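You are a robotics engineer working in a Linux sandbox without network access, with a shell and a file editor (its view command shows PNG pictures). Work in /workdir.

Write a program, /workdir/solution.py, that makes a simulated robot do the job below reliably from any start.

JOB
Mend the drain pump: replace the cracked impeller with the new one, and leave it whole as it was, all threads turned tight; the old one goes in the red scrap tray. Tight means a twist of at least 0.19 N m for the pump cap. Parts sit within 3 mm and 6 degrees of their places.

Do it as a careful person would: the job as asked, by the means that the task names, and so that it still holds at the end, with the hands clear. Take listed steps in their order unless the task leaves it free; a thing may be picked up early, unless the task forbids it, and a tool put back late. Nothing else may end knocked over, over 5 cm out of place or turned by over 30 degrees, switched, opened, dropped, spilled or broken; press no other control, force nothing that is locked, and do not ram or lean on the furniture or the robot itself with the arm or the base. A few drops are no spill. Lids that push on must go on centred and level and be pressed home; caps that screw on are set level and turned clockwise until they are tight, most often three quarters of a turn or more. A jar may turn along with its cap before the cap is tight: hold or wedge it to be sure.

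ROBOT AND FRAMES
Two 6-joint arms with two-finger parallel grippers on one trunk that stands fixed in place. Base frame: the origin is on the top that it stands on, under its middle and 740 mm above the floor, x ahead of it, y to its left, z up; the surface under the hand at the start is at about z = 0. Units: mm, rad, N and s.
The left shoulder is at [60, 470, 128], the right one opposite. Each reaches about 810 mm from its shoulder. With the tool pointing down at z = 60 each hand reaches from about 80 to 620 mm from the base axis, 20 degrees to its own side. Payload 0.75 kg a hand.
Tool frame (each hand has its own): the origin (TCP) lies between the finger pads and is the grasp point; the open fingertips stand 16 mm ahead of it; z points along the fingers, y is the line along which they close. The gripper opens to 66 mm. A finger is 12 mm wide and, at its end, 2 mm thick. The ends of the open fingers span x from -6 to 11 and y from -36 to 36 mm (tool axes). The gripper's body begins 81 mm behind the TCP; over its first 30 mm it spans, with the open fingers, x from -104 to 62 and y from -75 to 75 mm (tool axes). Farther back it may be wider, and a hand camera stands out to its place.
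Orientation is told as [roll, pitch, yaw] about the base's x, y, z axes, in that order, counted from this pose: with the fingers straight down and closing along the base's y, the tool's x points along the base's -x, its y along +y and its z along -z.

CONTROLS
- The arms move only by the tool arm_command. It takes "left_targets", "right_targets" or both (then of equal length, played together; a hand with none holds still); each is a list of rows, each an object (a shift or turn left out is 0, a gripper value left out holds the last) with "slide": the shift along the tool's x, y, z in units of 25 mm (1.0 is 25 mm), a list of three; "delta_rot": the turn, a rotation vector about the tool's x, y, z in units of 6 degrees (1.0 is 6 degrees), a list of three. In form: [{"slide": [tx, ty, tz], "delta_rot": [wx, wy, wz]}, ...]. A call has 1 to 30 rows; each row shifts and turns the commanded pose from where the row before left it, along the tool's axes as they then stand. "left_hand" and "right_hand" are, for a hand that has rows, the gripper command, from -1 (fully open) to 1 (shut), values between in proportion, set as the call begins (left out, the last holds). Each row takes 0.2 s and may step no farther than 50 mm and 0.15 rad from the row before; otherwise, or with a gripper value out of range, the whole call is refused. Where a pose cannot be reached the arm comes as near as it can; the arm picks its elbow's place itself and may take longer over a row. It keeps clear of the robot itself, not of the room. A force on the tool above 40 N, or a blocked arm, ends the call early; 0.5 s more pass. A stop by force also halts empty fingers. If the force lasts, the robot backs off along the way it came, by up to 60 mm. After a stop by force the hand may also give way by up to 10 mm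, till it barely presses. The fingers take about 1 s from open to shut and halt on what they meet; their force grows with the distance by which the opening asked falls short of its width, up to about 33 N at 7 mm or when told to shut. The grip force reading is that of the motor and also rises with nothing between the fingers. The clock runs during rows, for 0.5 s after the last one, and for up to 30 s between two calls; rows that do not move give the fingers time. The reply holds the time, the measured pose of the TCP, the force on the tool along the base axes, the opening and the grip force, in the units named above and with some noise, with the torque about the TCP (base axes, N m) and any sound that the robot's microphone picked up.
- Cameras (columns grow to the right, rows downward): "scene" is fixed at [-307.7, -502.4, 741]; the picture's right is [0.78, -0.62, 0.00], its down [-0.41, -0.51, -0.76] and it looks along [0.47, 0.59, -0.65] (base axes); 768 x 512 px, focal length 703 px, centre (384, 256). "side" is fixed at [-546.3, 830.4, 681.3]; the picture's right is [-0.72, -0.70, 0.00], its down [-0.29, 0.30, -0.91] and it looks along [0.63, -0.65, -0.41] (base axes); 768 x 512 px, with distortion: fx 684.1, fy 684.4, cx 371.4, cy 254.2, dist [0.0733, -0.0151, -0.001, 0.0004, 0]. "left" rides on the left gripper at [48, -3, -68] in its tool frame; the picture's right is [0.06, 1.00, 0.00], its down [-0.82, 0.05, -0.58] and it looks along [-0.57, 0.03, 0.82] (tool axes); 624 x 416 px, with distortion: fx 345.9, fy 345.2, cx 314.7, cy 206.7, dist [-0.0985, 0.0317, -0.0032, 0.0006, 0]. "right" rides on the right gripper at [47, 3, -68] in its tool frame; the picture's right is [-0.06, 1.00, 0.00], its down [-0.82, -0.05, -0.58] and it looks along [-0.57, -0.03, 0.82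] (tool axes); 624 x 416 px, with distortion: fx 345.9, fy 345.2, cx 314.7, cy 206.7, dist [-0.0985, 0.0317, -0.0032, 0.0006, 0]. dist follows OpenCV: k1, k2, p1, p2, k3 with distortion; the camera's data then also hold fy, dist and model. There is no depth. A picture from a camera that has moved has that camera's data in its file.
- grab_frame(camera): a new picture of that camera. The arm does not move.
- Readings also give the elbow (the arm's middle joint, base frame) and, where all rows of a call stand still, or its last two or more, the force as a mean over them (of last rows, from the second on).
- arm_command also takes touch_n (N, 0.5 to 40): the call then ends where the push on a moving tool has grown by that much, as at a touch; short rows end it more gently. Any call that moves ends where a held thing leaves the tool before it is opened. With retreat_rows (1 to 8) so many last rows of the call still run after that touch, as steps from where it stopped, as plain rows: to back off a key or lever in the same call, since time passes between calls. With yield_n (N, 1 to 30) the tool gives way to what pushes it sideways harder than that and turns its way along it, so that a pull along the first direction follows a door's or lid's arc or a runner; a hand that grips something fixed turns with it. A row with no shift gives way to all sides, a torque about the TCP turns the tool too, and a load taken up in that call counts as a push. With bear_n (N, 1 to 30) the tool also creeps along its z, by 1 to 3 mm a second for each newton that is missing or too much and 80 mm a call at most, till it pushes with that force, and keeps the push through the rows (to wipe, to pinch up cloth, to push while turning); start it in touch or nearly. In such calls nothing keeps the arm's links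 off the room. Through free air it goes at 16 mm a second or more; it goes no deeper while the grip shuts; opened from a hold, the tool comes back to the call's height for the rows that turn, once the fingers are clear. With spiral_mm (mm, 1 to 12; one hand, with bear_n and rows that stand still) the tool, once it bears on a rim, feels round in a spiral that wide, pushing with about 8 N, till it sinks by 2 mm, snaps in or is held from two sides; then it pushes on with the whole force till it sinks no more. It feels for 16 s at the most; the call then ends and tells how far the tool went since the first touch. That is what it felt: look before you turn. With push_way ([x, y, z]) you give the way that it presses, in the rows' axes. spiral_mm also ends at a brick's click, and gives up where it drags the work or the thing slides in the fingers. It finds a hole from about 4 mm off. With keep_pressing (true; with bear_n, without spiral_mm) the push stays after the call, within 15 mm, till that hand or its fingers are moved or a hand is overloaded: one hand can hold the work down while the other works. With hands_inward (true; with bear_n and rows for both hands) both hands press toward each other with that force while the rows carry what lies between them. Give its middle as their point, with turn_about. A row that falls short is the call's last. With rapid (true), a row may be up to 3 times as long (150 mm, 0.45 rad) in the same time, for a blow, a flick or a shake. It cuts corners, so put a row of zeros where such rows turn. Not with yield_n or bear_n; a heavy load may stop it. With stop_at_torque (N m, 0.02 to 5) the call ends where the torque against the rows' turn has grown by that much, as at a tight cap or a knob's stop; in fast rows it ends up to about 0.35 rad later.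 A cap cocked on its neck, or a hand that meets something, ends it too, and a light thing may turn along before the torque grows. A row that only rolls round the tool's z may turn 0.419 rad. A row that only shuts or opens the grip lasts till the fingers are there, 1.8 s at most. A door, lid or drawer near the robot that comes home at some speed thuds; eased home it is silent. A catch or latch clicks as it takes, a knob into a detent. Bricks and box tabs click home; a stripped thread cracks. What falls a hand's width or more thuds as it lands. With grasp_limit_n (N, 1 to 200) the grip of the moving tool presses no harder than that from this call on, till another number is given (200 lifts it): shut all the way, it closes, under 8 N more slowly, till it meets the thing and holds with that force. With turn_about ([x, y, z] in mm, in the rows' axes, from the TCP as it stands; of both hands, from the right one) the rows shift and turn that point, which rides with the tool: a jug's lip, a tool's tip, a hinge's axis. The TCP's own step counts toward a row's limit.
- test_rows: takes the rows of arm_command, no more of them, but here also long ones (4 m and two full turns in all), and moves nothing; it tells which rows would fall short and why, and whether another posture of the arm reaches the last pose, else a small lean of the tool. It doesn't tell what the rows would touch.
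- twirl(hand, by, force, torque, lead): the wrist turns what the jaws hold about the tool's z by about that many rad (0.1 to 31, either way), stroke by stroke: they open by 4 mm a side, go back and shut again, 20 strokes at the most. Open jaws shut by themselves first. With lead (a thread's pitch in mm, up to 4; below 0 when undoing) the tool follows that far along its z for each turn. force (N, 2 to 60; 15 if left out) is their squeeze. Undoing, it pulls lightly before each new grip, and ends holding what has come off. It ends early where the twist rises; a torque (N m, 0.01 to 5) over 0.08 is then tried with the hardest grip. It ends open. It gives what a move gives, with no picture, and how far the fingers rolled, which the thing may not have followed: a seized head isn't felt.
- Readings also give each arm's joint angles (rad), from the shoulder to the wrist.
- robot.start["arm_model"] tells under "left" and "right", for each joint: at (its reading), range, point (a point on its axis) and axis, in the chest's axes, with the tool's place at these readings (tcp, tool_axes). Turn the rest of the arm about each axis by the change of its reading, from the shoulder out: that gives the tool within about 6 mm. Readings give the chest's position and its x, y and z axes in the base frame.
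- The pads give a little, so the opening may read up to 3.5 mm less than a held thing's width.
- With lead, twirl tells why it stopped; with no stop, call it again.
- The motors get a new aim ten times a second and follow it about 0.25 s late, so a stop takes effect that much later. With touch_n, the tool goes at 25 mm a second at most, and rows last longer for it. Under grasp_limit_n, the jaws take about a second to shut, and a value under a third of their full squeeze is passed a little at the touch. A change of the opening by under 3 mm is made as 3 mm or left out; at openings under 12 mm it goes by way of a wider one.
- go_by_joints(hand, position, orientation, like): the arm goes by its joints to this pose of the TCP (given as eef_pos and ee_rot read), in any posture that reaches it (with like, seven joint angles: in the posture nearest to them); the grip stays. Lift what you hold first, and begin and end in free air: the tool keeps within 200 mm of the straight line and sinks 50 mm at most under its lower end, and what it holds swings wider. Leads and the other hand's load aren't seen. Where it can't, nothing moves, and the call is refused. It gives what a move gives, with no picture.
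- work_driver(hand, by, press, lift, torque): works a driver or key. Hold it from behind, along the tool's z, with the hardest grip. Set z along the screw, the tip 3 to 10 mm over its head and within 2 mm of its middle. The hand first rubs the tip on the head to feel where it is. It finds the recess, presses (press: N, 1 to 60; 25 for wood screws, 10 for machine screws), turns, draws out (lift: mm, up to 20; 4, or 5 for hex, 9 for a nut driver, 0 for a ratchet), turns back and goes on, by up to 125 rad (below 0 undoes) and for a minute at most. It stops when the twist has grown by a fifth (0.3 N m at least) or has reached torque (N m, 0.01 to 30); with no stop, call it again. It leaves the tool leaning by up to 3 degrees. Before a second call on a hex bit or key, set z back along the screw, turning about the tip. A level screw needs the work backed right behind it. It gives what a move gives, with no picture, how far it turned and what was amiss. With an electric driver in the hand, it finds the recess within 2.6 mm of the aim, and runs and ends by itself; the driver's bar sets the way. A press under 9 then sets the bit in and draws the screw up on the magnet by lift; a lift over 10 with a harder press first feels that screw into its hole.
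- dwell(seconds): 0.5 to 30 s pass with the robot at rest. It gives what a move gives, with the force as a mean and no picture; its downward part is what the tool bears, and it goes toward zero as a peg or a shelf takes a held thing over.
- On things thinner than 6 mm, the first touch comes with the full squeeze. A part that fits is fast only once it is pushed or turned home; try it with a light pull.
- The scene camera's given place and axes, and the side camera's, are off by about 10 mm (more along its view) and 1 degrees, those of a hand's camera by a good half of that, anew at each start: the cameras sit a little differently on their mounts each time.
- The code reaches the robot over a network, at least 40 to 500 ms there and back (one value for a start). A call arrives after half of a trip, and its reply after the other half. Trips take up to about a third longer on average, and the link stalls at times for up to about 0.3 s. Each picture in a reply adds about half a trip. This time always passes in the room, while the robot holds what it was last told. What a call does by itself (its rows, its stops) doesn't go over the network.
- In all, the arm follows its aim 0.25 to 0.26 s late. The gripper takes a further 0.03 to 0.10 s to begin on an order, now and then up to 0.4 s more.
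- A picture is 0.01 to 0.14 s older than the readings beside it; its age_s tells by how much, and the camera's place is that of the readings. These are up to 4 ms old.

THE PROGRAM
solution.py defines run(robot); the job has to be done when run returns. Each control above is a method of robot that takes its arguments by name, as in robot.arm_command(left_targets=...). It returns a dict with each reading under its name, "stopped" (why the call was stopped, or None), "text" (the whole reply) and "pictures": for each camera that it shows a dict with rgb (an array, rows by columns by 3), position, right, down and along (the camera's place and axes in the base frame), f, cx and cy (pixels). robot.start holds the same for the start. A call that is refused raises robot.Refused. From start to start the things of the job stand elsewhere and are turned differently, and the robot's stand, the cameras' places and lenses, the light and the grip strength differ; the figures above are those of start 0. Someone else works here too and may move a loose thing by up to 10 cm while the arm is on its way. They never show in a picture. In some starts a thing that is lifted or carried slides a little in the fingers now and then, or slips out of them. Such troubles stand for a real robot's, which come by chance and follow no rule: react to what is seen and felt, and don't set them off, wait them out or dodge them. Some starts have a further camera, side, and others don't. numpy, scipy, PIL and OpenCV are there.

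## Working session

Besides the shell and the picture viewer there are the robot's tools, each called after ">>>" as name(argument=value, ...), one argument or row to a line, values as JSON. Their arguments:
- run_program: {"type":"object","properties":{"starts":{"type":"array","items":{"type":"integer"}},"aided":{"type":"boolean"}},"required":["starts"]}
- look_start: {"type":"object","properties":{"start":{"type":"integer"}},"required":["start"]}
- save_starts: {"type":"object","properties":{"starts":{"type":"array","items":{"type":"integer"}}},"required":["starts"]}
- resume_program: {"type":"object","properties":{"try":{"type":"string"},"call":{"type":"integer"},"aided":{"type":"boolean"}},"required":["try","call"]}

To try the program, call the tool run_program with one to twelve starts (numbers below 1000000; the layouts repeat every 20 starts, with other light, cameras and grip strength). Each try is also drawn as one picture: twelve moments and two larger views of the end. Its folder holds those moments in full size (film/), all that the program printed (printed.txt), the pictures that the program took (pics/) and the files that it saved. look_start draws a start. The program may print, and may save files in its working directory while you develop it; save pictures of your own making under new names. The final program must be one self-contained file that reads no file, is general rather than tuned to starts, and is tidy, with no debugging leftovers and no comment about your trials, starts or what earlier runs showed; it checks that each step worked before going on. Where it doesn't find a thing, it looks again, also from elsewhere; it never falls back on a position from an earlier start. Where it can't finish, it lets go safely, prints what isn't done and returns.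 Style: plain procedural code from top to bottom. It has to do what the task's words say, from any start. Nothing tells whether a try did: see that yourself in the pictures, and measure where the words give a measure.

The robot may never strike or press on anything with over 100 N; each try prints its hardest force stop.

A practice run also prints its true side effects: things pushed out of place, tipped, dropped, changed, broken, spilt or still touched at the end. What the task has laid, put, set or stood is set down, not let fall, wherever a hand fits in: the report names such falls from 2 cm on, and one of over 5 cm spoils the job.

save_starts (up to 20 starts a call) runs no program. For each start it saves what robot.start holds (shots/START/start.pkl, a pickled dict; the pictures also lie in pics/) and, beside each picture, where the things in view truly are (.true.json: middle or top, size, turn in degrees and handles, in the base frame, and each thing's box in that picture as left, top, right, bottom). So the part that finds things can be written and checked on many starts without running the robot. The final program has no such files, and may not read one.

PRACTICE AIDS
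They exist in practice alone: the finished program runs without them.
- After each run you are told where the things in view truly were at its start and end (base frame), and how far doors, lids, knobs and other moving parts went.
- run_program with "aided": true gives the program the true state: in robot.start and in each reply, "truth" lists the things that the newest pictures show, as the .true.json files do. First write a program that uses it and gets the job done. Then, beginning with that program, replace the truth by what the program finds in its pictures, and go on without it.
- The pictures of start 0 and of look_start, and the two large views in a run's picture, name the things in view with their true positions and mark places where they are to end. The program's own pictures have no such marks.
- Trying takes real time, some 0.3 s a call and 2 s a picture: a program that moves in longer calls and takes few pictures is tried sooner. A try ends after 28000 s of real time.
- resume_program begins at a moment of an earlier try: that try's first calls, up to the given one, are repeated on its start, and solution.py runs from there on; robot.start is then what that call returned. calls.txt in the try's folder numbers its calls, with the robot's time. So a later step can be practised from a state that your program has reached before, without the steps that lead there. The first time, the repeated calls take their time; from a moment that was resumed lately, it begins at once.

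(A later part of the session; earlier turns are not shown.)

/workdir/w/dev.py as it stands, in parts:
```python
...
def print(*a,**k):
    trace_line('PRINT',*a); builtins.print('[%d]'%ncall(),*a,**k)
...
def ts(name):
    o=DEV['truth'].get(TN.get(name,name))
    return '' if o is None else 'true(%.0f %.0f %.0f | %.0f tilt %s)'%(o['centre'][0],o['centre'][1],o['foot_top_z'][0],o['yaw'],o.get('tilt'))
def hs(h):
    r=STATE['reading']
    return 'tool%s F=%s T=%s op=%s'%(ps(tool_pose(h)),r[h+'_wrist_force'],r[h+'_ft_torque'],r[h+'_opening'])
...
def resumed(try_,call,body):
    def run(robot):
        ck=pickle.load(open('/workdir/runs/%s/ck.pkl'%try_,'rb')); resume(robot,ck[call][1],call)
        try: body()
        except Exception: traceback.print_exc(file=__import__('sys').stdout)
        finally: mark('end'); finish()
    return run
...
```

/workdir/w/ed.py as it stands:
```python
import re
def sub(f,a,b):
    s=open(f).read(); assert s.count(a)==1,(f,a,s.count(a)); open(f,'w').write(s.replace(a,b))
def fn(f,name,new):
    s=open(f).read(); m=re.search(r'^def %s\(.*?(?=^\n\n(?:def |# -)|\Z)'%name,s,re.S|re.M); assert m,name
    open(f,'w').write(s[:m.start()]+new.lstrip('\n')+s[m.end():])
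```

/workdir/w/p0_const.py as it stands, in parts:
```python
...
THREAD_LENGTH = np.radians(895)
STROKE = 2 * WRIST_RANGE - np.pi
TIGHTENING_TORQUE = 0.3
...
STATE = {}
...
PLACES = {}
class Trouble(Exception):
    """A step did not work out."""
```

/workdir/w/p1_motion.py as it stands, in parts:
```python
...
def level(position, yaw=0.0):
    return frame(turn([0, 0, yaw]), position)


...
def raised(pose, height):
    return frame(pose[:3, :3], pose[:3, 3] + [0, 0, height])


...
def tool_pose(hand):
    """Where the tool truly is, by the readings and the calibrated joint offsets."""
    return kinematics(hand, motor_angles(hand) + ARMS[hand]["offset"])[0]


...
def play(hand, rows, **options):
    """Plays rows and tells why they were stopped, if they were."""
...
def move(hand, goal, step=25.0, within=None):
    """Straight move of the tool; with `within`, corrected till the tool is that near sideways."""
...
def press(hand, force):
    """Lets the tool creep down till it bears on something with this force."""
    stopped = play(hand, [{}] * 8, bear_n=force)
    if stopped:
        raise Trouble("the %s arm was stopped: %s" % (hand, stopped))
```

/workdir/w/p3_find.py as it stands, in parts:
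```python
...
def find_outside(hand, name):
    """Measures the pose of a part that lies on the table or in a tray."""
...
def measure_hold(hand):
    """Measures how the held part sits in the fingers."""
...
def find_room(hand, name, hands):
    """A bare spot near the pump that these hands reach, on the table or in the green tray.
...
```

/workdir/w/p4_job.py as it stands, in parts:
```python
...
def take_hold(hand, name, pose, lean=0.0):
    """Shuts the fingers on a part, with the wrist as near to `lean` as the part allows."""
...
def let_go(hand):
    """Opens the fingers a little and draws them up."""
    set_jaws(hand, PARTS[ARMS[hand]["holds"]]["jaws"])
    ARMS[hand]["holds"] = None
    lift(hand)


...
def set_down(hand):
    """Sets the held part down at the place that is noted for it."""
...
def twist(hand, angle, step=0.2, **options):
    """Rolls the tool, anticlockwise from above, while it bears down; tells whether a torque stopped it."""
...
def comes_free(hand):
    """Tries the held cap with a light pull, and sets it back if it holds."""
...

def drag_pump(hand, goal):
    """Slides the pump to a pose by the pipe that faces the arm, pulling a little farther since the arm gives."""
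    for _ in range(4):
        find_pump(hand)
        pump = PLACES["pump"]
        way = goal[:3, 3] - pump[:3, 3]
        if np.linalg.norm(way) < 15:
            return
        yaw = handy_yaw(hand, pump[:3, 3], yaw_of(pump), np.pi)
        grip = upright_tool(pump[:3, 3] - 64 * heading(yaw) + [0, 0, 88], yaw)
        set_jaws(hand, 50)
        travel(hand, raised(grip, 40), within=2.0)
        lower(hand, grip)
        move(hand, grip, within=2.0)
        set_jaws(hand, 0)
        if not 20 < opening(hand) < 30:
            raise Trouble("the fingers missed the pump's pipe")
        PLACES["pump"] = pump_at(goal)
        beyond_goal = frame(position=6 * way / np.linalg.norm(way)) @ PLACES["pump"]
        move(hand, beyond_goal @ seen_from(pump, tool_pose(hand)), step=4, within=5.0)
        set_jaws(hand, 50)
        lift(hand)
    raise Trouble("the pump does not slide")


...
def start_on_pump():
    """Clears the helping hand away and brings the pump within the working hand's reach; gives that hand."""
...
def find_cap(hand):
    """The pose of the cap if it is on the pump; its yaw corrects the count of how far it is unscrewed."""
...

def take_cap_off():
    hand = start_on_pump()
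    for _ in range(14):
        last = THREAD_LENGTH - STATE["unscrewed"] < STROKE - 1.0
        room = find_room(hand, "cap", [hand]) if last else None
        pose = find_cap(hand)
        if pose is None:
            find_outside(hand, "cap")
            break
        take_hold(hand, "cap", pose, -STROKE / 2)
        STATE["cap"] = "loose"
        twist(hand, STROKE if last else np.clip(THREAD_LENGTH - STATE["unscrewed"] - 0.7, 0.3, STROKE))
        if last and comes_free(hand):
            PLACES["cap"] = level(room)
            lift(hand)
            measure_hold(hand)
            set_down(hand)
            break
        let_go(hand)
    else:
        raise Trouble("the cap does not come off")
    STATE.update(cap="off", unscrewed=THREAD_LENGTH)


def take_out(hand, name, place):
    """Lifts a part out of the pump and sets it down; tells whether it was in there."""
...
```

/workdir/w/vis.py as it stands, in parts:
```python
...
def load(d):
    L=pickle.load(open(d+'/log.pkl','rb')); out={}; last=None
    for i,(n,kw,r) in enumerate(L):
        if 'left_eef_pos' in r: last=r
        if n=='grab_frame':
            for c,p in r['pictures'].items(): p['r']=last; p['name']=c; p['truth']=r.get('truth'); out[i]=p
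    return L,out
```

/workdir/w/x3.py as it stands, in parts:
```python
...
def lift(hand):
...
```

```bash
cd /workdir/w; cat dev.py x3.py mk.sh sum.sh show.py txt.py; cd ..; python3 w/show.py 022_start20 125 175
```

```text
# ---- development harness
import pickle, time, copy, functools, traceback, os
np.set_printoptions(precision=2, suppress=True, linewidth=220)
import builtins
TRACE=[]
def trace_line(*a): TRACE.append(' '.join(str(x) for x in a))
def print(*a,**k):
    trace_line('PRINT',*a); builtins.print('[%d]'%ncall(),*a,**k)
LOG=[]; DEG=np.array([1,1,1,57.3,57.3,57.3]); DEV={'base':0,'truth':{},'ck':{},'depth':0}
class Proxy:
    def __init__(s,robot):
        s._r=robot; s.start=robot.start; s.Refused=robot.Refused; LOG.clear(); LOG.append(('start',{},robot.start,None)); note(robot.start)
    def __getattr__(s,name):
        f=getattr(s._r,name)
        def g(**kw):
            r=f(**kw); note(r); keep=dict(r)
            if name=='grab_frame':
                keep['pictures']={c:{**p,'rgb':cv2.imencode('.png',p['rgb'])[1]} for c,p in r['pictures'].items()}
            LOG.append((name,kw,keep,snapshot() if name=='grab_frame' else None))
            if name!='grab_frame' and extra(r): trace_line('      [%d] !! %s'%(ncall(),str([e[:90] for e in extra(r)])))
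            return r
        return g
def snapshot():
    return copy.deepcopy({'ARMS':ARMS,'PLACES':PLACES,'WOOD':WOOD,'STATE':{k:v for k,v in STATE.items() if k not in ('robot','reading','troubles')}})
def ncall(): return DEV['base']+len(LOG)-1
def note(r):
    for o in r.get('truth') or []: DEV['truth'][o['name']]=o
def extra(r):
    return [l for l in r['text'].split('\n') if l and not l.startswith(('stops so far','t:','left_','right_','chest','left joints allow','right joints allow'))] or ''
def say(*a): trace_line('  '*DEV['depth']+'[%d t=%.0f]'%(ncall(),STATE['reading']['t']),*a)
def ps(T):
    if T is None: return 'None'
    return '(%.1f %.1f %.1f | %.1f tilt %.1f)'%(*T[:3,3],np.degrees(yaw_of(T)),np.degrees(np.arccos(min(1,abs(T[2,2])))))
TN={'pump':'drain pump','cap':'pump cap','strainer':'coin strainer','green tray':'green spares tray','red tray':'red scrap tray'}
def ts(name):
    o=DEV['truth'].get(TN.get(name,name))
    return '' if o is None else 'true(%.0f %.0f %.0f | %.0f tilt %s)'%(o['centre'][0],o['centre'][1],o['foot_top_z'][0],o['yaw'],o.get('tilt'))
def hs(h):
    r=STATE['reading']
    return 'tool%s F=%s T=%s op=%s'%(ps(tool_pose(h)),r[h+'_wrist_force'],r[h+'_ft_torque'],r[h+'_opening'])
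def wrap(name,after=None,nest=False):
    f=globals().get(name)
    if f is None: return
    @functools.wraps(f)
    def g(*a,**k):
        lab=name+str([x if isinstance(x,str) else round(float(x),2) for x in a if isinstance(x,(str,int,float))])+(str(k) if k else '')
        if nest:
            say('>',lab); DEV['ck'][ncall()]=(lab,snapshot()); DEV['depth']+=1
        try: out=f(*a,**k)
        except Exception as e:
            if nest: DEV['depth']-=1
            say(lab,'RAISED',repr(e)); raise
        if nest: DEV['depth']-=1
        if after:
            m=after(out,*a,**k)
            if m is not None: say(lab,m)
        return out
    globals()[name]=g
def hold_text(h):
    H=np.linalg.inv(ARMS[h]['hold']); return 'tcp in part %s tilt %s'%(H[:3,3],np.degrees(ARMS[h]['hold'][:2,2]))
wrap('find_pump',lambda o,h:'%s %s off=%s'%(ps(PLACES['pump']),ts('pump'),np.degrees(ARMS[h]['offset'])))
wrap('weigh_sighting',lambda o,h,*a,**k:None if o else 'REJECTED')
wrap('fit_pump',lambda o,*a:None if o else 'NONE')
wrap('calibrate_mount',lambda o,h:'%s %s'%(o,ARMS[h]['mount'][:3,3]))
wrap('calibrate_arm',lambda o,h:'%s %s off=%s'%(ps(PLACES['pump']),ts('pump'),np.degrees(ARMS[h]['offset'])))
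wrap('find_tray',lambda o,n,h:ps(o)+ts(n))
wrap('find_outside',lambda o,h,n:ps(o)+ts(n))
wrap('find_in_pump',lambda o,h,n:ps(o)+ts(n))
wrap('find_cap',lambda o,h:'unscrewed %.1f'%np.degrees(STATE['unscrewed']))
wrap('find_room',lambda o,*a:o)
wrap('colour_share',lambda o,*a:'%.2f'%o if 0.08<o<0.6 else None)
wrap('fit_part',lambda o,*a:None if o is not None else 'NONE')
wrap('measure_hold',lambda o,h:hold_text(h)+' held'+ps(held_pose(h))+ts(ARMS[h]['holds']))
wrap('take_hold',lambda o,h,*a:hs(h)+' '+hold_text(h))
wrap('press',lambda o,h,*a,**k:hs(h)+(' held'+ps(held_pose(h)) if ARMS[h]['holds'] else ''))
wrap('lower',lambda o,h,g:'err %s'%(own_gap(tool_pose(h),g)*DEG) if DEV.get('v') else None)
wrap('move',lambda o,h,g,step=25,within=None:None if (within is None or np.linalg.norm(own_gap(tool_pose(h),g)[:2])<within) and not DEV.get('v') else 'err %s'%(own_gap(tool_pose(h),g)*DEG))
wrap('ease_down',lambda o,h,s:'left %.1f '%(held_pose(h)[2,3]-s[2,3])+hs(h)+' held'+ps(held_pose(h)))
wrap('twist',lambda o,h,*a,**k:'%s '%o+hs(h))
wrap('comes_free',lambda o,h:'%s '%o+hs(h))
wrap('is_scrapped',lambda o,h:'%s '%o+ts('cracked impeller'))
wrap('is_seated',lambda o,h,n:'%s '%o+ts(n))
for n in ('look_around','get_ready','take_cap_off','take_strainer_out','scrap_old_impeller','put_impeller_in','put_strainer_in','screw_cap_on','tidy_up','set_down','pick_up','insert','drag_pump'): wrap(n,nest=True)
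_run=run
def finish():
    open('trace.txt','w').write('\n'.join(TRACE)+'\n')
    pickle.dump(LOG,open('log.pkl','wb')); pickle.dump(DEV['ck'],open('ck.pkl','wb'))
def resume(robot,snap,base):
    DEV['base']=base; robot=Proxy(robot)
    ARMS.update(snap['ARMS']); PLACES.update(snap['PLACES']); WOOD.update(snap['WOOD']); STATE.update(snap['STATE'],robot=robot,reading=robot.start,troubles=(Trouble,robot.Refused))
def run(robot):
    try: _run(Proxy(robot))
    except Exception: traceback.print_exc(file=__import__('sys').stdout)
    finally: finish()

def resumed(try_,call,body):
    def run(robot):
        ck=pickle.load(open('/workdir/runs/%s/ck.pkl'%try_,'rb')); resume(robot,ck[call][1],call)
        try: body()
        except Exception: traceback.print_exc(file=__import__('sys').stdout)
        finally: mark('end'); finish()
    return run
def mark(lab): say('mark',lab); DEV['ck'][ncall()]=(lab,snapshot())

# practice only: lets each part go once during a lift, to see how it lands and how the program recovers
DROPPED={}
_lift=lift
def lift(hand):
    name=ARMS[hand]['holds']; here=tool_pose(hand)
    if name and opening(hand)>10 and here[2,3]<150:
        key=(name,bool(here[2,3]>70))
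        if key not in DROPPED and key[1]:
            rng=np.random.default_rng(int(abs(here[0,3])*1000)); h=DROPPED[key]=rng.uniform(15,70)
            goal=overhead(hand,here); h=min(h,goal[2,3]-here[2,3])
            follow(hand,line_to(hand,raised(here,h),10)); play(hand,[{'slide':[0,0,-0.1]}]*2,**{hand+'_hand':1-2*20/66}); play(hand,[{}]*3)
            STATE['robot'].grab_frame(camera=hand)
            print('DROP',name,'from %.0f'%h,ts(name),'pump',ts('pump'))
            follow(hand,line_to(hand,goal,10)); set_jaws(hand,0)
            raise Trouble('the held thing left the tool (practice)')
    _lift(hand)
#!/bin/bash
# usage: mk.sh [final | dev | extra.py]
cd /workdir/w
cat p0_const.py p1_motion.py p2_vision.py p3_find.py p4_job.py > ../solution.py
if [ "$1" != final ]; then cat dev.py >> ../solution.py; fi
if [ -f "$1" ]; then cat "$1" >> ../solution.py; fi
python3 -m py_compile ../solution.py && wc -l ../solution.py
#!/bin/bash
# compact summary of the runs with this number
for d in /workdir/runs/$1_*; do echo "== $(basename $d) $(tail -3 $d/trace.txt | grep -o '\[[0-9]* t=[0-9]*\]' | tail -1) touchstops=$(grep -c 'changed by as much' $d/trace.txt)"; grep -E "PRINT|RAISED|NONE|REJECTED|!!" $d/trace.txt | grep -vE "changed by as much|torque grew|is mended" | cut -c1-170 | head -${2:-8}; done
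exec(open('w/off.py').read())
d=sys.argv[1]; a,b=int(sys.argv[2]),int(sys.argv[3]); base=int(sys.argv[4]) if len(sys.argv)>4 else 0
L=pickle.load(open('runs/'+d+'/log.pkl','rb'))
for i in range(a,b+1):
    n,kw,r,s=L[i-base]
    if n=='grab_frame': print(i,'pic',kw); continue
    h='left' if 'left_targets' in kw else 'right'
    rows=kw.get(h+'_targets',[]); tot=np.sum([x.get('slide',[0,0,0]) for x in rows],0)*25
    print(i,h[0],'t%.1f'%r['t'],len(rows),tot,{k:(round(v,2) if isinstance(v,float) else v) for k,v in kw.items() if 'targets' not in k},r[h+'_eef_pos'],'F',r[h+'_wrist_force'],'T',r[h+'_ft_torque'],'op',r[h+'_opening'],r[h+'_grip_force'],(r['stopped'] or '')[:70])
import pickle,sys
L=pickle.load(open('runs/'+sys.argv[1]+'/log.pkl','rb'))
for i in map(int,sys.argv[2].split(',')):
    r=L[i][2]; print(i,[l for l in r['text'].split('\n') if not l.startswith(('right_','chest','left_w','left_f','left_g','left_el'))])
    if len(sys.argv)>3: print(L[i][1])
125 l t203.4 1 [0 0 0] {'left_hand': -0.09} [228.1, 97.0, 189.5] F [-4.3, 6.7, -3.2] T [-0.11, -0.15, 0.03] op 36.0 0.1 
126 l t205.9 9 [-57.25  17.76   2.  ] {} [255.7, 37.2, 186.2] F [-4.0, 9.0, -3.9] T [-0.13, -0.13, 0.02] op 36.0 0.1 
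127 l t207.0 2 [ 4.91 -2.06  8.87] {} [254.0, 37.8, 168.3] F [4.5, -11.3, 2.4] T [0.16, 0.12, -0.03] op 36.0 0.1 
128 l t208.1 2 [ 2.49 -0.23 -0.37] {} [253.6, 41.3, 168.4] F [4.7, -12.3, 2.5] T [0.1, 0.09, 0.02] op 36.0 0.1 
129 l t210.4 6 [ 0.09  2.05 35.04] {'touch_n': 15} [255.5, 42.2, 146.5] F [0.4, -1.0, 2.7] T [0.2, 0.17, -0.02] op 36.0 0.1 
130 l t211.5 2 [-3.34 -1.87  2.95] {} [253.8, 40.1, 143.1] F [-0.6, 1.6, 1.9] T [0.1, 0.13, -0.05] op 36.0 0.2 
131 l t212.7 1 [0 0 0] {'left_hand': 1.0} [253.8, 39.9, 142.8] F [0.0, 4.3, 4.1] T [0.09, -0.2, -0.06] op 12.9 33.1 
132 l t216.0 13 [0 0 0] {'bear_n': 7} [253.6, 39.8, 143.1] F [0.5, -1.2, 14.0] T [0.48, -0.08, -0.12] op 13.0 32.5 
133 l t217.9 6 [  0.9    0.08 -26.15] {} [252.5, 40.9, 151.3] F [0.2, 0.8, -4.7] T [-0.2, 0.01, -0.02] op 12.9 32.7 
134 l t219.4 4 [  0.89   0.32 -26.1 ] {} [252.2, 41.7, 173.8] F [1.7, -2.8, -5.3] T [-0.16, -0.1, 0.0] op 12.9 33.7 
135 l t220.5 2 [ 0.  0. -5.] {'left_hand': 0.39} [252.3, 41.3, 179.7] F [0.9, -1.5, -3.7] T [-0.15, -0.12, 0.01] op 19.9 0.1 
136 l t221.8 3 [0 0 0] {} [252.2, 41.1, 180.7] F [0.9, -2.1, -3.1] T [-0.12, -0.11, -0.04] op 19.9 0.1 
137 pic {'camera': 'left'}
138 l t223.2 2 [-1.18 -0.28 -6.63] {} [252.4, 40.1, 191.3] F [-1.6, 1.9, -3.5] T [-0.02, -0.11, 0.02] op 19.9 0.0 
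139 l t224.4 1 [0 0 0] {'left_hand': 1.0} [253.1, 40.1, 191.5] F [3.0, -6.7, 2.3] T [0.15, 0.04, -0.01] op 0.0 25.6 
140 l t225.9 1 [0 0 0] {'left_hand': -0.09} [252.9, 39.8, 191.7] F [2.4, -5.2, 0.8] T [0.21, 0.04, 0.02] op 36.0 0.0 
141 l t230.1 17 [106.34 137.03  -8.75] {} [173.8, 215.8, 202.4] F [1.0, -4.3, 0.3] T [-0.15, -0.13, -0.04] op 36.0 0.1 
142 pic {'camera': 'left'}
143 l t231.6 1 [0 0 0] {'left_hand': -1.0} [173.7, 216.6, 202.2] F [3.0, -5.1, 3.0] T [0.12, 0.03, -0.03] op 66.0 0.2 
144 l t233.5 6 [-135.98   -7.78   16.64] {} [227.0, 96.7, 185.8] F [-3.3, 6.6, -3.2] T [-0.18, -0.15, -0.07] op 66.0 0.0 
145 pic {'camera': 'left'}
146 l t235.5 1 [0 0 0] {'left_hand': -0.09} [226.6, 96.2, 186.1] F [-3.1, 6.8, -2.7] T [-0.1, -0.12, 0.02] op 36.0 0.1 
147 l t239.2 15 [-43.37  36.84  -1.42] {} [254.1, 40.1, 189.2] F [-3.6, 9.2, -4.6] T [-0.13, -0.1, -0.01] op 36.0 0.0 
148 l t240.3 2 [-0.44 -1.57 11.48] {} [255.7, 39.3, 169.5] F [4.6, -10.8, 2.7] T [0.13, 0.13, 0.0] op 36.0 0.0 
149 l t241.4 2 [-1.14 -1.51  0.24] {} [255.2, 39.8, 168.4] F [5.1, -11.6, 2.2] T [0.2, -0.03, 0.01] op 36.0 0.1 
150 l t243.7 6 [ 0.77 -0.56 34.55] {'touch_n': 15} [253.6, 40.1, 146.1] F [1.6, -0.8, 2.4] T [0.23, 0.03, 0.01] op 36.0 0.0 
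151 l t244.8 2 [1.22 0.6  0.06] {} [253.6, 40.4, 144.1] F [-1.7, 3.9, 0.2] T [-0.08, 0.01, -0.01] op 36.0 0.0 
152 l t246.1 1 [0 0 0] {'left_hand': 1.0} [254.2, 40.3, 142.5] F [-0.8, 3.6, 0.0] T [-0.19, -0.02, 0.02] op 12.9 33.4 
153 l t248.1 13 [0 0 0] {'bear_n': 7} [247.3, 35.0, 141.0] F [-0.1, -0.7, 0.8] T [-0.16, -0.16, -0.52] op 20.0 32.7 stopped in row 7 (left hand): the arm was blocked; the commanded pose 
154 l t249.2 1 [0 0 0] {'left_hand': -0.09} [250.3, 36.1, 141.1] F [-1.2, 0.4, -0.1] T [-0.07, -0.08, -0.01] op 35.8 0.0 
155 l t251.1 6 [ -0.84  -0.74 -52.29] {} [250.9, 37.8, 187.0] F [-0.2, 0.8, -3.4] T [-0.14, -0.13, 0.01] op 35.8 0.0 
156 l t253.6 9 [177.75 -69.23 -12.3 ] {} [169.7, 215.9, 201.3] F [2.1, -6.2, 1.9] T [0.17, 0.11, -0.01] op 35.8 0.1 
157 pic {'camera': 'left'}
158 l t255.2 1 [0 0 0] {'left_hand': -1.0} [170.1, 216.2, 201.3] F [2.0, -4.5, 1.9] T [0.16, 0.0, 0.0] op 65.8 0.1 
159 l t257.1 6 [-137.58   -2.35   15.66] {} [232.0, 93.7, 189.8] F [-4.1, 6.1, -3.0] T [-0.21, -0.05, 0.01] op 65.8 0.1 
160 pic {'camera': 'left'}
161 l t259.1 1 [0 0 0] {'left_hand': -0.09} [232.8, 93.9, 189.4] F [-3.5, 6.8, -1.9] T [-0.13, 0.01, -0.02] op 35.8 0.1 
162 l t262.4 13 [-48.89  19.8    2.33] {} [247.8, 40.5, 185.1] F [-3.5, 9.2, -3.5] T [-0.17, -0.18, -0.02] op 35.8 0.0 
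163 l t263.5 2 [ 4.5   3.65 17.39] {} [251.5, 38.0, 171.3] F [-0.4, -1.9, 2.9] T [0.2, 0.07, -0.01] op 35.8 0.1 
164 l t264.6 2 [ 1.7  -2.06 -8.78] {} [250.8, 40.4, 168.1] F [4.9, -11.1, 1.6] T [0.18, 0.01, -0.03] op 35.8 0.0 
165 l t266.9 6 [-0.6   0.83 34.17] {'touch_n': 15} [251.6, 39.2, 146.4] F [-0.3, -1.0, 2.7] T [0.15, 0.15, 0.01] op 35.8 0.1 
166 l t268.0 2 [ 0.53 -0.67  2.08] {} [251.7, 40.0, 144.4] F [0.6, -1.6, 2.6] T [0.08, 0.1, 0.05] op 35.8 0.1 
167 l t269.3 1 [0 0 0] {'left_hand': 1.0} [251.8, 40.3, 144.2] F [0.6, -1.9, 4.9] T [-0.04, 0.07, 0.02] op 13.0 33.0 
168 l t271.3 13 [0 0 0] {'bear_n': 7} [247.8, 37.6, 143.2] F [-2.2, 8.3, -4.2] T [-0.24, -0.01, -0.49] op 20.7 33.3 stopped in row 7 (left hand): the arm was blocked; the commanded pose 
169 l t272.3 1 [0 0 0] {'left_hand': -0.09} [247.8, 37.6, 143.6] F [-2.4, 6.7, -2.0] T [-0.15, -0.08, -0.01] op 35.6 0.0 
170 l t274.2 6 [ -0.57  -0.81 -49.75] {} [248.3, 38.3, 183.2] F [-0.6, -0.6, -4.1] T [-0.14, -0.17, 0.05] op 35.6 0.1 
171 l t276.6 8 [188.59 -57.45 -16.28] {} [162.2, 217.1, 205.1] F [3.3, -5.8, 1.7] T [-0.15, -0.05, -0.02] op 35.6 0.1 
172 pic {'camera': 'left'}
173 l t278.1 1 [0 0 0] {'left_hand': -1.0} [161.3, 218.0, 204.6] F [0.9, -3.9, -0.1] T [-0.11, -0.13, 0.03] op 65.6 0.0 
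174 l t280.0 6 [-142.09    7.1    19.02] {} [228.1, 93.4, 189.0] F [-2.8, 6.6, -2.4] T [-0.18, -0.02, 0.02] op 65.6 0.1 
175 pic {'camera': 'left'}
```

```bash
cd /workdir; grep -n "" runs/022_start20/trace.txt | sed -n 1,200p | cut -c1-220 | grep -E "twist|take_hold|find_cap|find_in_pump|comes_free|PRINT|RAISED|find_pump" | head -70; python3 w/txt.py 022_start20 153,168; cat w/pics.py; python3 w/pics.py 022_start20 137,145,160,175
```

```text
4:  [12 t=17] find_pump['left'] (261.1 43.8 0.0 | 114.8 tilt 0.0) true(255 39 0 | -66 tilt 0) off=[ 0.    0.18  0.1  -2.18 -0.03 -1.5 ]
9:  [38 t=53] find_pump['left'] (261.2 43.3 0.0 | 115.0 tilt 0.0) true(255 39 0 | -66 tilt 0) off=[-0.01  0.26  0.   -2.16 -0.09 -1.38]
10:  [38 t=53] find_in_pump['left', 'cap'] (261.2 43.3 98.0 | -64.4 tilt 0.0)true(255 39 98 | -66 tilt 0)
11:  [38 t=53] find_cap['left'] unscrewed 0.0
12:  [47 t=65] take_hold['left', 'cap', -1.24] tool(260.4 43.4 135.1 | -64.2 tilt 0.1) F=[-0.6, -1.8, -3.3] T=[-0.04, -0.08, -0.01] op=13.0 tcp in part [-0.43  0.02 37.17] tilt [ 0.09 -0.04]
13:  [48 t=69] twist['left', 2.48] False tool(260.3 42.4 136.0 | 77.3 tilt 1.5) F=[0.7, 0.9, 6.4] T=[0.29, 0.05, -0.03] op=13.0
14:  [54 t=80] find_pump['left'] (261.2 43.2 0.0 | 115.1 tilt 0.0) true(255 39 0 | -66 tilt 0) off=[-0.01  0.26  0.   -2.16 -0.09 -1.38]
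15:  [54 t=80] find_in_pump['left', 'cap'] (261.3 43.0 98.9 | 78.8 tilt 0.0)true(255 39 99 | 76 tilt 0)
16:  [54 t=80] find_cap['left'] unscrewed 143.1
17:  [62 t=92] take_hold['left', 'cap', -1.24] tool(260.5 42.4 134.7 | -101.4 tilt 0.4) F=[-3.8, 8.1, -0.5] T=[-0.12, -0.03, 0.0] op=13.0 tcp in part [-0.76 -0.15 35.78] tilt [ 0.27 -0.25]
18:  [63 t=95] twist['left', 2.48] False tool(260.8 43.0 135.7 | 40.0 tilt 0.2) F=[-0.4, 2.7, 11.3] T=[0.21, 0.18, -0.08] op=13.0
19:  [68 t=104] find_pump['left'] (261.1 43.2 0.0 | 115.1 tilt 0.0) true(255 39 0 | -66 tilt 0) off=[-0.01  0.26  0.   -2.16 -0.09 -1.38]
20:  [68 t=104] find_in_pump['left', 'cap'] (261.2 43.2 100.3 | -140.0 tilt 0.0)true(255 39 100 | -141 tilt 0)
21:  [68 t=104] find_cap['left'] unscrewed 284.3
22:  [75 t=116] take_hold['left', 'cap', -1.24] tool(261.3 43.3 136.3 | -139.9 tilt 0.2) F=[-2.0, 3.3, 2.1] T=[-0.04, -0.16, -0.01] op=12.9 tcp in part [-0.2   0.09 36.06] tilt [-0.08 -0.14]
23:  [76 t=119] twist['left', 2.48] False tool(259.7 43.0 137.4 | 1.4 tilt 0.4) F=[-1.7, 1.6, 8.1] T=[0.21, -0.04, -0.07] op=12.9
24:  [81 t=127] find_pump['left'] (261.1 43.5 0.0 | 115.0 tilt 0.0) true(255 39 0 | -66 tilt 0) off=[-0.01  0.26  0.   -2.16 -0.09 -1.38]
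25:  [81 t=127] find_in_pump['left', 'cap'] (261.3 43.3 101.4 | 1.4 tilt 0.0)true(255 39 102 | 0 tilt 0)
26:  [81 t=127] find_cap['left'] unscrewed 425.8
27:  [89 t=142] take_hold['left', 'cap', -1.24] tool(260.6 42.6 135.1 | -178.5 tilt 0.7) F=[-1.7, 3.7, -0.3] T=[-0.21, -0.02, -0.05] op=13.0 tcp in part [-0.71 -0.4  33.69] tilt [ 0.01 -0.68]
28:  [90 t=145] twist['left', 2.48] False tool(260.5 42.9 136.1 | -37.2 tilt 0.2) F=[0.9, -2.2, 8.3] T=[0.16, 0.1, -0.08] op=12.9
29:  [95 t=152] find_pump['left'] (261.3 43.3 0.0 | 115.0 tilt 0.0) true(255 39 0 | -66 tilt 0) off=[-0.01  0.26  0.   -2.16 -0.09 -1.38]
30:  [95 t=152] find_in_pump['left', 'cap'] (261.4 43.3 102.6 | 144.8 tilt 0.0)true(255 39 103 | 142 tilt 0)
31:  [95 t=152] find_cap['left'] unscrewed 569.2
32:  [102 t=166] take_hold['left', 'cap', -1.24] tool(261.0 42.3 138.6 | 144.1 tilt 0.2) F=[0.6, -0.9, 6.0] T=[0.16, -0.04, 0.0] op=13.0 tcp in part [-0.27 -0.15 35.99] tilt [-0.04  0.24]
33:  [103 t=169] twist['left', 2.48] False tool(260.5 43.6 139.7 | -74.8 tilt 0.2) F=[-1.2, -0.2, 10.4] T=[0.21, -0.2, -0.1] op=13.0
34:  [108 t=175] find_pump['left'] (261.1 43.3 0.0 | 115.0 tilt 0.0) true(255 39 0 | -66 tilt 0) off=[-0.01  0.26  0.   -2.16 -0.09 -1.38]
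35:  [108 t=175] find_in_pump['left', 'cap'] (261.2 43.5 104.0 | -74.2 tilt 0.0)true(255 39 104 | -76 tilt 0)
36:  [108 t=175] find_cap['left'] unscrewed 710.2
37:  [116 t=186] take_hold['left', 'cap', -1.24] tool(260.7 42.6 139.7 | -74.1 tilt 0.1) F=[3.7, -8.2, 1.0] T=[0.2, 0.1, -0.03] op=13.0 tcp in part [ 0.76  0.05 35.74] tilt [-0.06 -0.08]
38:  [117 t=190] twist['left', 2.48] False tool(260.5 43.3 140.4 | 67.2 tilt 1.1) F=[0.3, -1.5, 11.3] T=[0.4, 0.05, -0.07] op=13.0
40:  [124 t=201] find_pump['left'] (261.1 43.4 0.0 | 115.1 tilt 0.0) true(255 39 0 | -66 tilt 0) off=[-0.01  0.26  0.   -2.16 -0.09 -1.38]
41:  [124 t=201] find_in_pump['left', 'cap'] (261.2 43.3 104.9 | 67.9 tilt 0.0)true(255 39 105 | 66 tilt 0)
42:  [124 t=201] find_cap['left'] unscrewed 852.3
43:  [131 t=213] take_hold['left', 'cap', -1.24] tool(260.7 42.8 140.6 | -112.0 tilt 0.3) F=[0.0, 4.3, 4.1] T=[0.09, -0.2, -0.06] op=12.9 tcp in part [-0.66  0.1  35.65] tilt [0.28 0.17]
44:  [132 t=216] twist['left', 2.48] False tool(260.5 42.7 140.9 | 28.8 tilt 0.4) F=[0.5, -1.2, 14.0] T=[0.48, -0.08, -0.12] op=13.0
45:  [133 t=218] comes_free['left'] True tool(259.5 43.8 149.1 | 30.0 tilt 0.3) F=[0.2, 0.8, -4.7] T=[-0.2, 0.01, -0.02] op=12.9
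46:PRINT DROP cap from 26 true(255 39 106 | -151 tilt 0) pump true(255 39 0 | -66 tilt 0)
47:[139 t=224] take_cap_off[] RAISED Trouble('the held thing left the tool (practice)')
48:PRINT take cap off: the held thing left the tool (practice)
51:  [145 t=234] find_pump['left'] (261.2 43.1 0.0 | 115.1 tilt 0.0) true(255 39 0 | -66 tilt 0) off=[-0.01  0.26  0.   -2.16 -0.09 -1.38]
52:  [145 t=234] find_in_pump['left', 'cap'] (261.2 43.3 105.5 | -149.2 tilt 0.0)true(255 39 106 | -151 tilt 0)
53:  [145 t=234] find_cap['left'] unscrewed 995.1
54:  [152 t=246] take_hold['left', 'cap', -1.24] tool(261.1 43.2 140.3 | -148.7 tilt 0.2) F=[-0.8, 3.6, 0.0] T=[-0.19, -0.02, 0.02] op=12.9 tcp in part [ 0.07  0.07 34.8 ] tilt [ 0.14 -0.12]
56:  [153 t=248] twist['left', 2.48] RAISED Trouble('the left arm was stopped: stopped in row 7 (left hand): the arm was blocked; the commanded pose is now the measured one')
57:[153 t=248] take_cap_off[] RAISED Trouble('the left arm was stopped: stopped in row 7 (left hand): the arm was blocked; the commanded pose is now the measured one')
58:PRINT take cap off: the left arm was stopped: stopped in row 7 (left hand): the arm was blocked; the commanded pose is now the measured one
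61:  [160 t=257] find_pump['left'] (258.4 42.7 0.0 | 128.3 tilt 0.0) true(252 39 0 | -53 tilt 0) off=[-0.01  0.26  0.   -2.16 -0.09 -1.38]
62:  [160 t=257] find_in_pump['left', 'cap'] (258.3 42.9 105.6 | -133.7 tilt 0.0)true(252 39 106 | -136 tilt 0)
63:  [160 t=257] find_cap['left'] unscrewed 997.4
64:  [167 t=269] take_hold['left', 'cap', -1.24] tool(258.8 43.2 142.0 | -134.1 tilt 0.2) F=[0.6, -1.9, 4.9] T=[-0.04, 0.07, 0.02] op=13.0 tcp in part [-0.51 -0.05 36.41] tilt [0.16 0.08]
66:  [168 t=271] twist['left', 2.48] RAISED Trouble('the left arm was stopped: stopped in row 7 (left hand): the arm was blocked; the commanded pose is now the measured one')
67:[168 t=271] take_cap_off[] RAISED Trouble('the left arm was stopped: stopped in row 7 (left hand): the arm was blocked; the commanded pose is now the measured one')
68:PRINT take cap off: the left arm was stopped: stopped in row 7 (left hand): the arm was blocked; the commanded pose is now the measured one
71:  [175 t=280] find_pump['left'] (256.1 43.5 0.0 | 141.0 tilt 0.0) true(250 40 0 | -40 tilt 0) off=[-0.01  0.26  0.   -2.16 -0.09 -1.38]
72:  [175 t=280] find_in_pump['left', 'cap'] (256.1 43.7 105.2 | -121.0 tilt 0.0)true(250 40 106 | -123 tilt 0)
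73:  [175 t=280] find_cap['left'] unscrewed 997.4
74:  [182 t=291] take_hold['left', 'cap', -1.24] tool(256.1 43.9 142.3 | -121.3 tilt 0.0) F=[-4.0, 9.6, 0.3] T=[-0.17, -0.08, -0.02] op=13.0 tcp in part [-0.15 -0.01 37.13] tilt [-0.05  0.01]
76:  [183 t=293] twist['left', 2.48] RAISED Trouble('the left arm was stopped: stopped in row 7 (left hand): the arm was blocked; the commanded pose is now the measured one')
77:[183 t=293] take_cap_off[] RAISED Trouble('the left arm was stopped: stopped in row 7 (left hand): the arm was blocked; the commanded pose is now the measured one')
78:PRINT take cap off: the left arm was stopped: stopped in row 7 (left hand): the arm was blocked; the commanded pose is now the measured one
81:  [190 t=302] find_pump['left'] (254.5 44.2 0.0 | 149.7 tilt 0.0) true(248 40 0 | -31 tilt 0) off=[-0.01  0.26  0.   -2.16 -0.09 -1.38]
82:  [190 t=302] find_in_pump['left', 'cap'] (254.5 44.3 105.4 | -112.9 tilt 0.0)true(248 40 106 | -114 tilt 0)
83:  [190 t=302] find_cap['left'] unscrewed 996.8
84:  [199 t=315] take_hold['left', 'cap', -1.24] tool(254.1 44.8 140.0 | -113.2 tilt 0.1) F=[4.6, -11.2, 1.1] T=[0.29, 0.08, 0.03] op=12.9 tcp in part [-0.35  0.05 34.61] tilt [-0.11 -0.08]
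86:  [200 t=317] twist['left', 2.48] RAISED Trouble('the left arm was stopped: stopped in row 7 (left hand): the arm was blocked; the commanded pose is now the measured one')
87:[200 t=317] take_cap_off[] RAISED Trouble('the left arm was stopped: stopped in row 7 (left hand): the arm was blocked; the commanded pose is now the measured one')
88:PRINT take cap off: the left arm was stopped: stopped in row 7 (left hand): the arm was blocked; the commanded pose is now the measured one
89:PRINT Not done: take cap off, take strainer out, scrap old impeller, put impeller in, put strainer in, screw cap on, tidy up
153 ['t: 248.1', 'left_eef_pos: [247.3, 35.0, 141.0]', 'left_ee_rot: [-0.01, -0.03, -1.904]', 'left_opening: 20.0', 'left_joint angles: [1.152, 0.408, 0.0, 1.293, 0.028, 1.426, -0.756]', "left joints allow a turn about the tool's z of: [2.269, -3.665]", 'stops so far: 1', 'stopped in row 7 (left hand): the arm was blocked; the commanded pose is now the measured one']
168 ['t: 271.3', 'left_eef_pos: [247.8, 37.6, 143.2]', 'left_ee_rot: [-0.017, -0.024, -1.653]', 'left_opening: 20.7', 'left_joint angles: [1.15, 0.398, 0.0, 1.302, 0.026, 1.428, -0.506]', "left joints allow a turn about the tool's z of: [2.443, -3.491]", 'stops so far: 2', 'stopped in row 7 (left hand): the arm was blocked; the commanded pose is now the measured one']
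exec(open('w/off.py').read())
d=sys.argv[1]; idx=[int(x) for x in sys.argv[2].split(',')]; base=int(sys.argv[3]) if len(sys.argv)>3 else 0
L,P=loadrun('runs/'+d); ims=[]
for i in idx:
    im=cv2.imdecode(P[i-base]['png'],1)[...,::-1].copy(); im=cv2.resize(im,(624,416)); cv2.putText(im,str(i),(5,25),0,0.9,(0,255,255),2); ims.append(im)
n=3 if len(ims)>4 else 2 if len(ims)>1 else 1
while len(ims)%n: ims.append(ims[0]*0)
cv2.imwrite('w/m1.png',np.vstack([np.hstack(ims[i:i+n]) for i in range(0,len(ims),n)]))
```

View /workdir/w/m1.png

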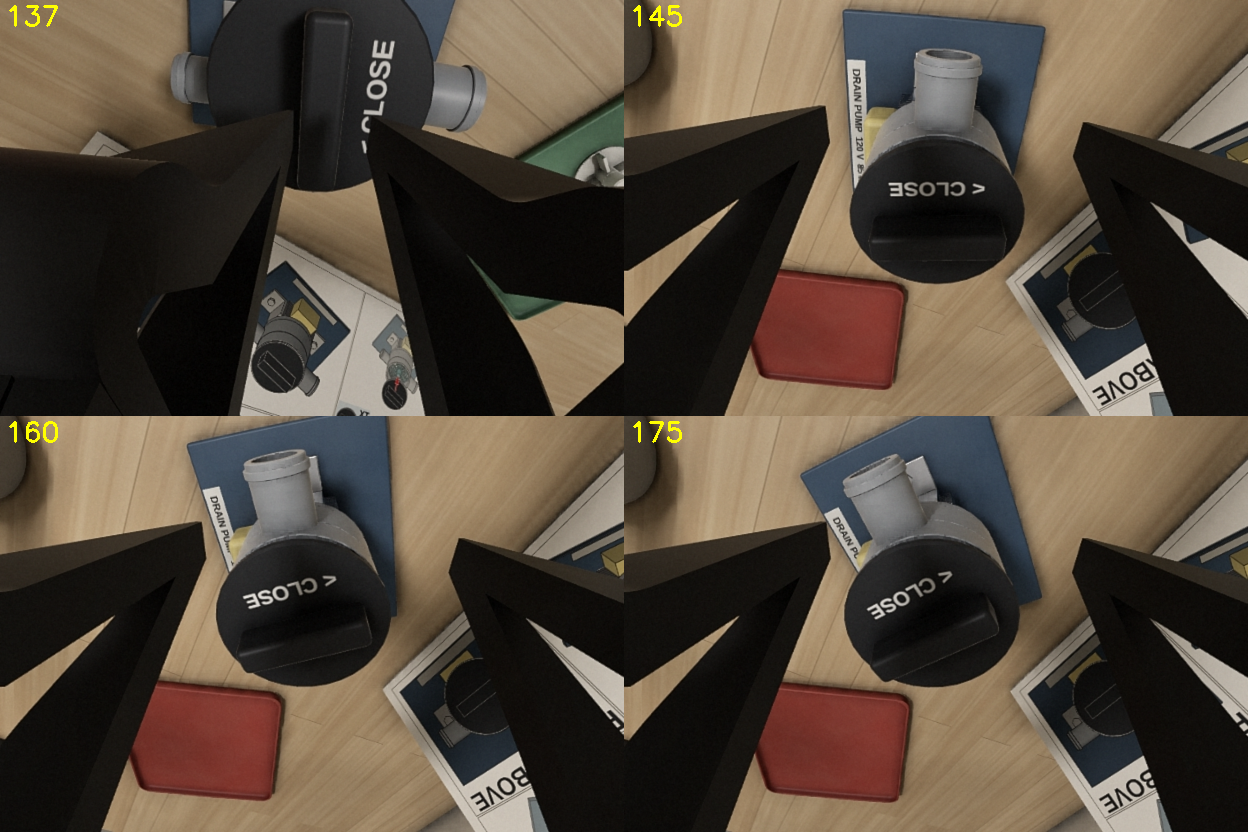

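```bash
cd /workdir/w; cat > x4.py <<'EOF'

def body():
    hand=STATE['worker']
    pose=find_cap(hand)
    take_hold(hand,'cap',pose,0.0)
    free=comes_free(hand)
    print('pull only',free,hs(hand))
    if not free:
        print('stop', twist(hand,0.8,0.09,stop_at_torque=0.3),hs(hand))
        free=comes_free(hand); print('after twist',free,hs(hand))
    if not free:
        twist(hand,-0.8,0.2); print('stop',twist(hand,1.4,0.09,stop_at_torque=0.3),hs(hand))
        free=comes_free(hand); print('after in and out',free,hs(hand))
    if free:
        lift(hand); STATE['robot'].grab_frame(camera=hand); print(hs(hand),ts('cap'),ts('pump'))
run=resumed('022_start20',140,body)
EOF
./mk.sh x4.py; python3 -c "
import pickle
ck=pickle.load(open('/workdir/runs/022_start20/ck.pkl','rb')); print({k:v[0] for k,v in ck.items()})"
```

```text
1374 ../solution.py
{0: 'look_around[]', 5: 'get_ready[]', 35: 'take_cap_off[]', 140: 'take_cap_off[]', 155: 'take_cap_off[]', 170: 'take_cap_off[]', 185: 'take_cap_off[]'}
```

>>> resume_program(
  try="022_start20",
  call=140,
  aided=true,
)

```text
start 20: the program ran to its end; ended at 249 s after 14 calls; force stops 0; side effects: pump cap is still touched; picture: runs/023_start20/film.png
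truly, at the start (base frame, mm): drain pump middle [255.0, 39.0, 54.0], turned -66.0 degrees; new impeller middle [204.0, 296.0, 17.0], turned -108.0 degrees; pump cap middle [255.0, 39.0, 115.0], turned -66.0 degrees; pump scrap top [257.0, -250.0, 4.0], turned -70.0 degrees; pump leaflet middle [509.0, 132.0, 133.0], turned -95.0 degrees; red scrap tray middle [257.0, -250.0, 6.0], turned -70.0 degrees; green spares tray middle [259.0, 325.0, 6.0], turned -108.0 degrees
truly, at the end (base frame, mm): drain pump middle [255.0, 39.0, 54.0], turned -66.0 degrees; new impeller middle [204.0, 296.0, 17.0], turned -108.0 degrees; coin strainer middle [255.0, 39.0, 97.0], turned -66.0 degrees; pump cap middle [254.0, 41.0, 169.0], turned -150.0 degrees; pump scrap top [257.0, -250.0, 4.0], turned -70.0 degrees; pump leaflet middle [509.0, 132.0, 133.0], turned -95.0 degrees; red scrap tray middle [257.0, -250.0, 6.0], turned -70.0 degrees; green spares tray middle [259.0, 325.0, 6.0], turned -108.0 degrees
[152] pull only True tool(260.7 45.0 153.0 | -149.6 tilt 0.8) F=[1.0, -2.3, -3.9] T=[-0.19, -0.03, 0.05] op=12.9
[154] tool(261.6 45.4 186.6 | -149.5 tilt 0.1) F=[0.5, -1.7, -4.1] T=[-0.13, -0.18, 0.01] op=12.9 true(254 41 151 | -150 tilt 0) true(255 39 0 | -66 tilt 0)
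```

```bash
cd /workdir/w; cp p4_job.py old/p4_job_v3.py; python3 - <<'EOF'
from ed import *
fn('p4_job.py','take_cap_off','''def take_cap_off():
    hand = start_on_pump()
    for _ in range(14):
        last = THREAD_LENGTH - STATE["unscrewed"] < STROKE - 1.0
        room = find_room(hand, "cap", [hand]) if last else None
        pose = find_cap(hand)
        if pose is None:
            find_outside(hand, "cap")
            break
        take_hold(hand, "cap", pose, -STROKE / 2)
        STATE["cap"] = "loose"
        thread_left = THREAD_LENGTH - STATE["unscrewed"]
        if not last:
            twist(hand, np.clip(thread_left - 0.7, 0.3, STROKE))
        elif (thread_left < 0 and comes_free(hand)) or turns_free(hand):
            PLACES["cap"] = level(room)
            lift(hand)
            measure_hold(hand)
            set_down(hand)
            break
        let_go(hand)
    else:
        raise Trouble("the cap does not come off")
    STATE.update(cap="off", unscrewed=THREAD_LENGTH)
''')
sub('p4_job.py','''def drag_pump(hand, goal):''','''def turns_free(hand):
    """Turns the held cap past the end of its thread, or till it resists there, and tries it."""
    twist(hand, STROKE, 0.12, stop_at_torque=TIGHTENING_TORQUE)
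    return comes_free(hand)


def drag_pump(hand, goal):''')
EOF
grep -n "def take_cap_off" -A26 p4_job.py; ./mk.sh x3.py
```

```text
228:def take_cap_off():
229-    hand = start_on_pump()
230-    for _ in range(14):
231-        last = THREAD_LENGTH - STATE["unscrewed"] < STROKE - 1.0
232-        room = find_room(hand, "cap", [hand]) if last else None
233-        pose = find_cap(hand)
234-        if pose is None:
235-            find_outside(hand, "cap")
236-            break
237-        take_hold(hand, "cap", pose, -STROKE / 2)
238-        STATE["cap"] = "loose"
239-        thread_left = THREAD_LENGTH - STATE["unscrewed"]
240-        if not last:
241-            twist(hand, np.clip(thread_left - 0.7, 0.3, STROKE))
242-        elif (thread_left < 0 and comes_free(hand)) or turns_free(hand):
243-            PLACES["cap"] = level(room)
244-            lift(hand)
245-            measure_hold(hand)
246-            set_down(hand)
247-            break
248-        let_go(hand)
249-    else:
250-        raise Trouble("the cap does not come off")
251-    STATE.update(cap="off", unscrewed=THREAD_LENGTH)
252-
253-
254-def take_out(hand, name, place):
1383 ../solution.py
```

```bash
cd /workdir/w; cat > x4.py <<'EOF'

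def body():
    hand=STATE['worker']
    start_on_pump()
    pose=find_cap(hand)
    take_hold(hand,'cap',pose,-STROKE/2)
    twist(hand,STROKE)
    for k in range(2):
        print('before',hs(hand))
        move(hand, raised(tool_pose(hand), 14), step=3)
        STATE['robot'].grab_frame(camera=hand)
        print('pulled',hs(hand),ts('pump'))
        play(hand,[{}]*4); print('still',hs(hand))
        press(hand,3)
    let_go(hand)
run=resumed('022_start20',35,body)
EOF
./mk.sh x4.py
```

```text
1382 ../solution.py
```

>>> resume_program(
  try="022_start20",
  call=35,
  aided=true,
)

```text
start 20: the program ran to its end; ended at 85 s after 24 calls; force stops 0; side effects: none; picture: runs/024_start20/film.png
truly, at the start (base frame, mm): drain pump middle [255.0, 39.0, 54.0], turned -66.0 degrees; new impeller middle [204.0, 296.0, 17.0], turned -108.0 degrees; pump cap middle [255.0, 39.0, 115.0], turned -66.0 degrees; pump scrap top [257.0, -250.0, 4.0], turned -70.0 degrees; pump leaflet middle [509.0, 132.0, 133.0], turned -95.0 degrees; red scrap tray middle [257.0, -250.0, 6.0], turned -70.0 degrees; green spares tray middle [259.0, 325.0, 6.0], turned -108.0 degrees
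truly, at the end (base frame, mm): drain pump middle [255.0, 46.0, 54.0], turned -63.0 degrees; new impeller middle [204.0, 296.0, 17.0], turned -108.0 degrees; pump cap middle [255.0, 46.0, 116.0], turned 78.0 degrees; pump scrap top [257.0, -250.0, 4.0], turned -70.0 degrees; pump leaflet middle [509.0, 132.0, 133.0], turned -95.0 degrees; red scrap tray middle [257.0, -250.0, 6.0], turned -70.0 degrees; green spares tray middle [259.0, 325.0, 6.0], turned -108.0 degrees
[49] before tool(260.1 41.6 135.5 | 77.3 tilt 1.7) F=[2.4, -5.7, 8.7] T=[0.43, 0.04, -0.11] op=13.0
[51] pulled tool(261.2 45.3 135.5 | 78.5 tilt 0.5) F=[-2.7, 6.0, -7.7] T=[-0.44, -0.1, 0.06] op=12.9 true(256 43 0 | -64 tilt 0)
[52] still tool(261.2 45.3 135.5 | 78.5 tilt 0.5) F=[-2.5, 3.8, -7.2] T=[-0.41, -0.08, 0.03] op=12.9
[53] before tool(261.2 45.3 135.4 | 78.5 tilt 0.6) F=[1.3, -3.3, 4.9] T=[0.32, 0.22, -0.03] op=12.9
[55] pulled tool(260.5 47.8 135.8 | 78.6 tilt 0.5) F=[-3.4, 8.0, -12.6] T=[-0.38, -0.16, 0.03] op=12.9 true(255 46 0 | -63 tilt 0)
[56] still tool(260.5 47.8 135.8 | 78.6 tilt 0.5) F=[-3.9, 7.5, -11.6] T=[-0.41, -0.1, 0.04] op=12.9
```

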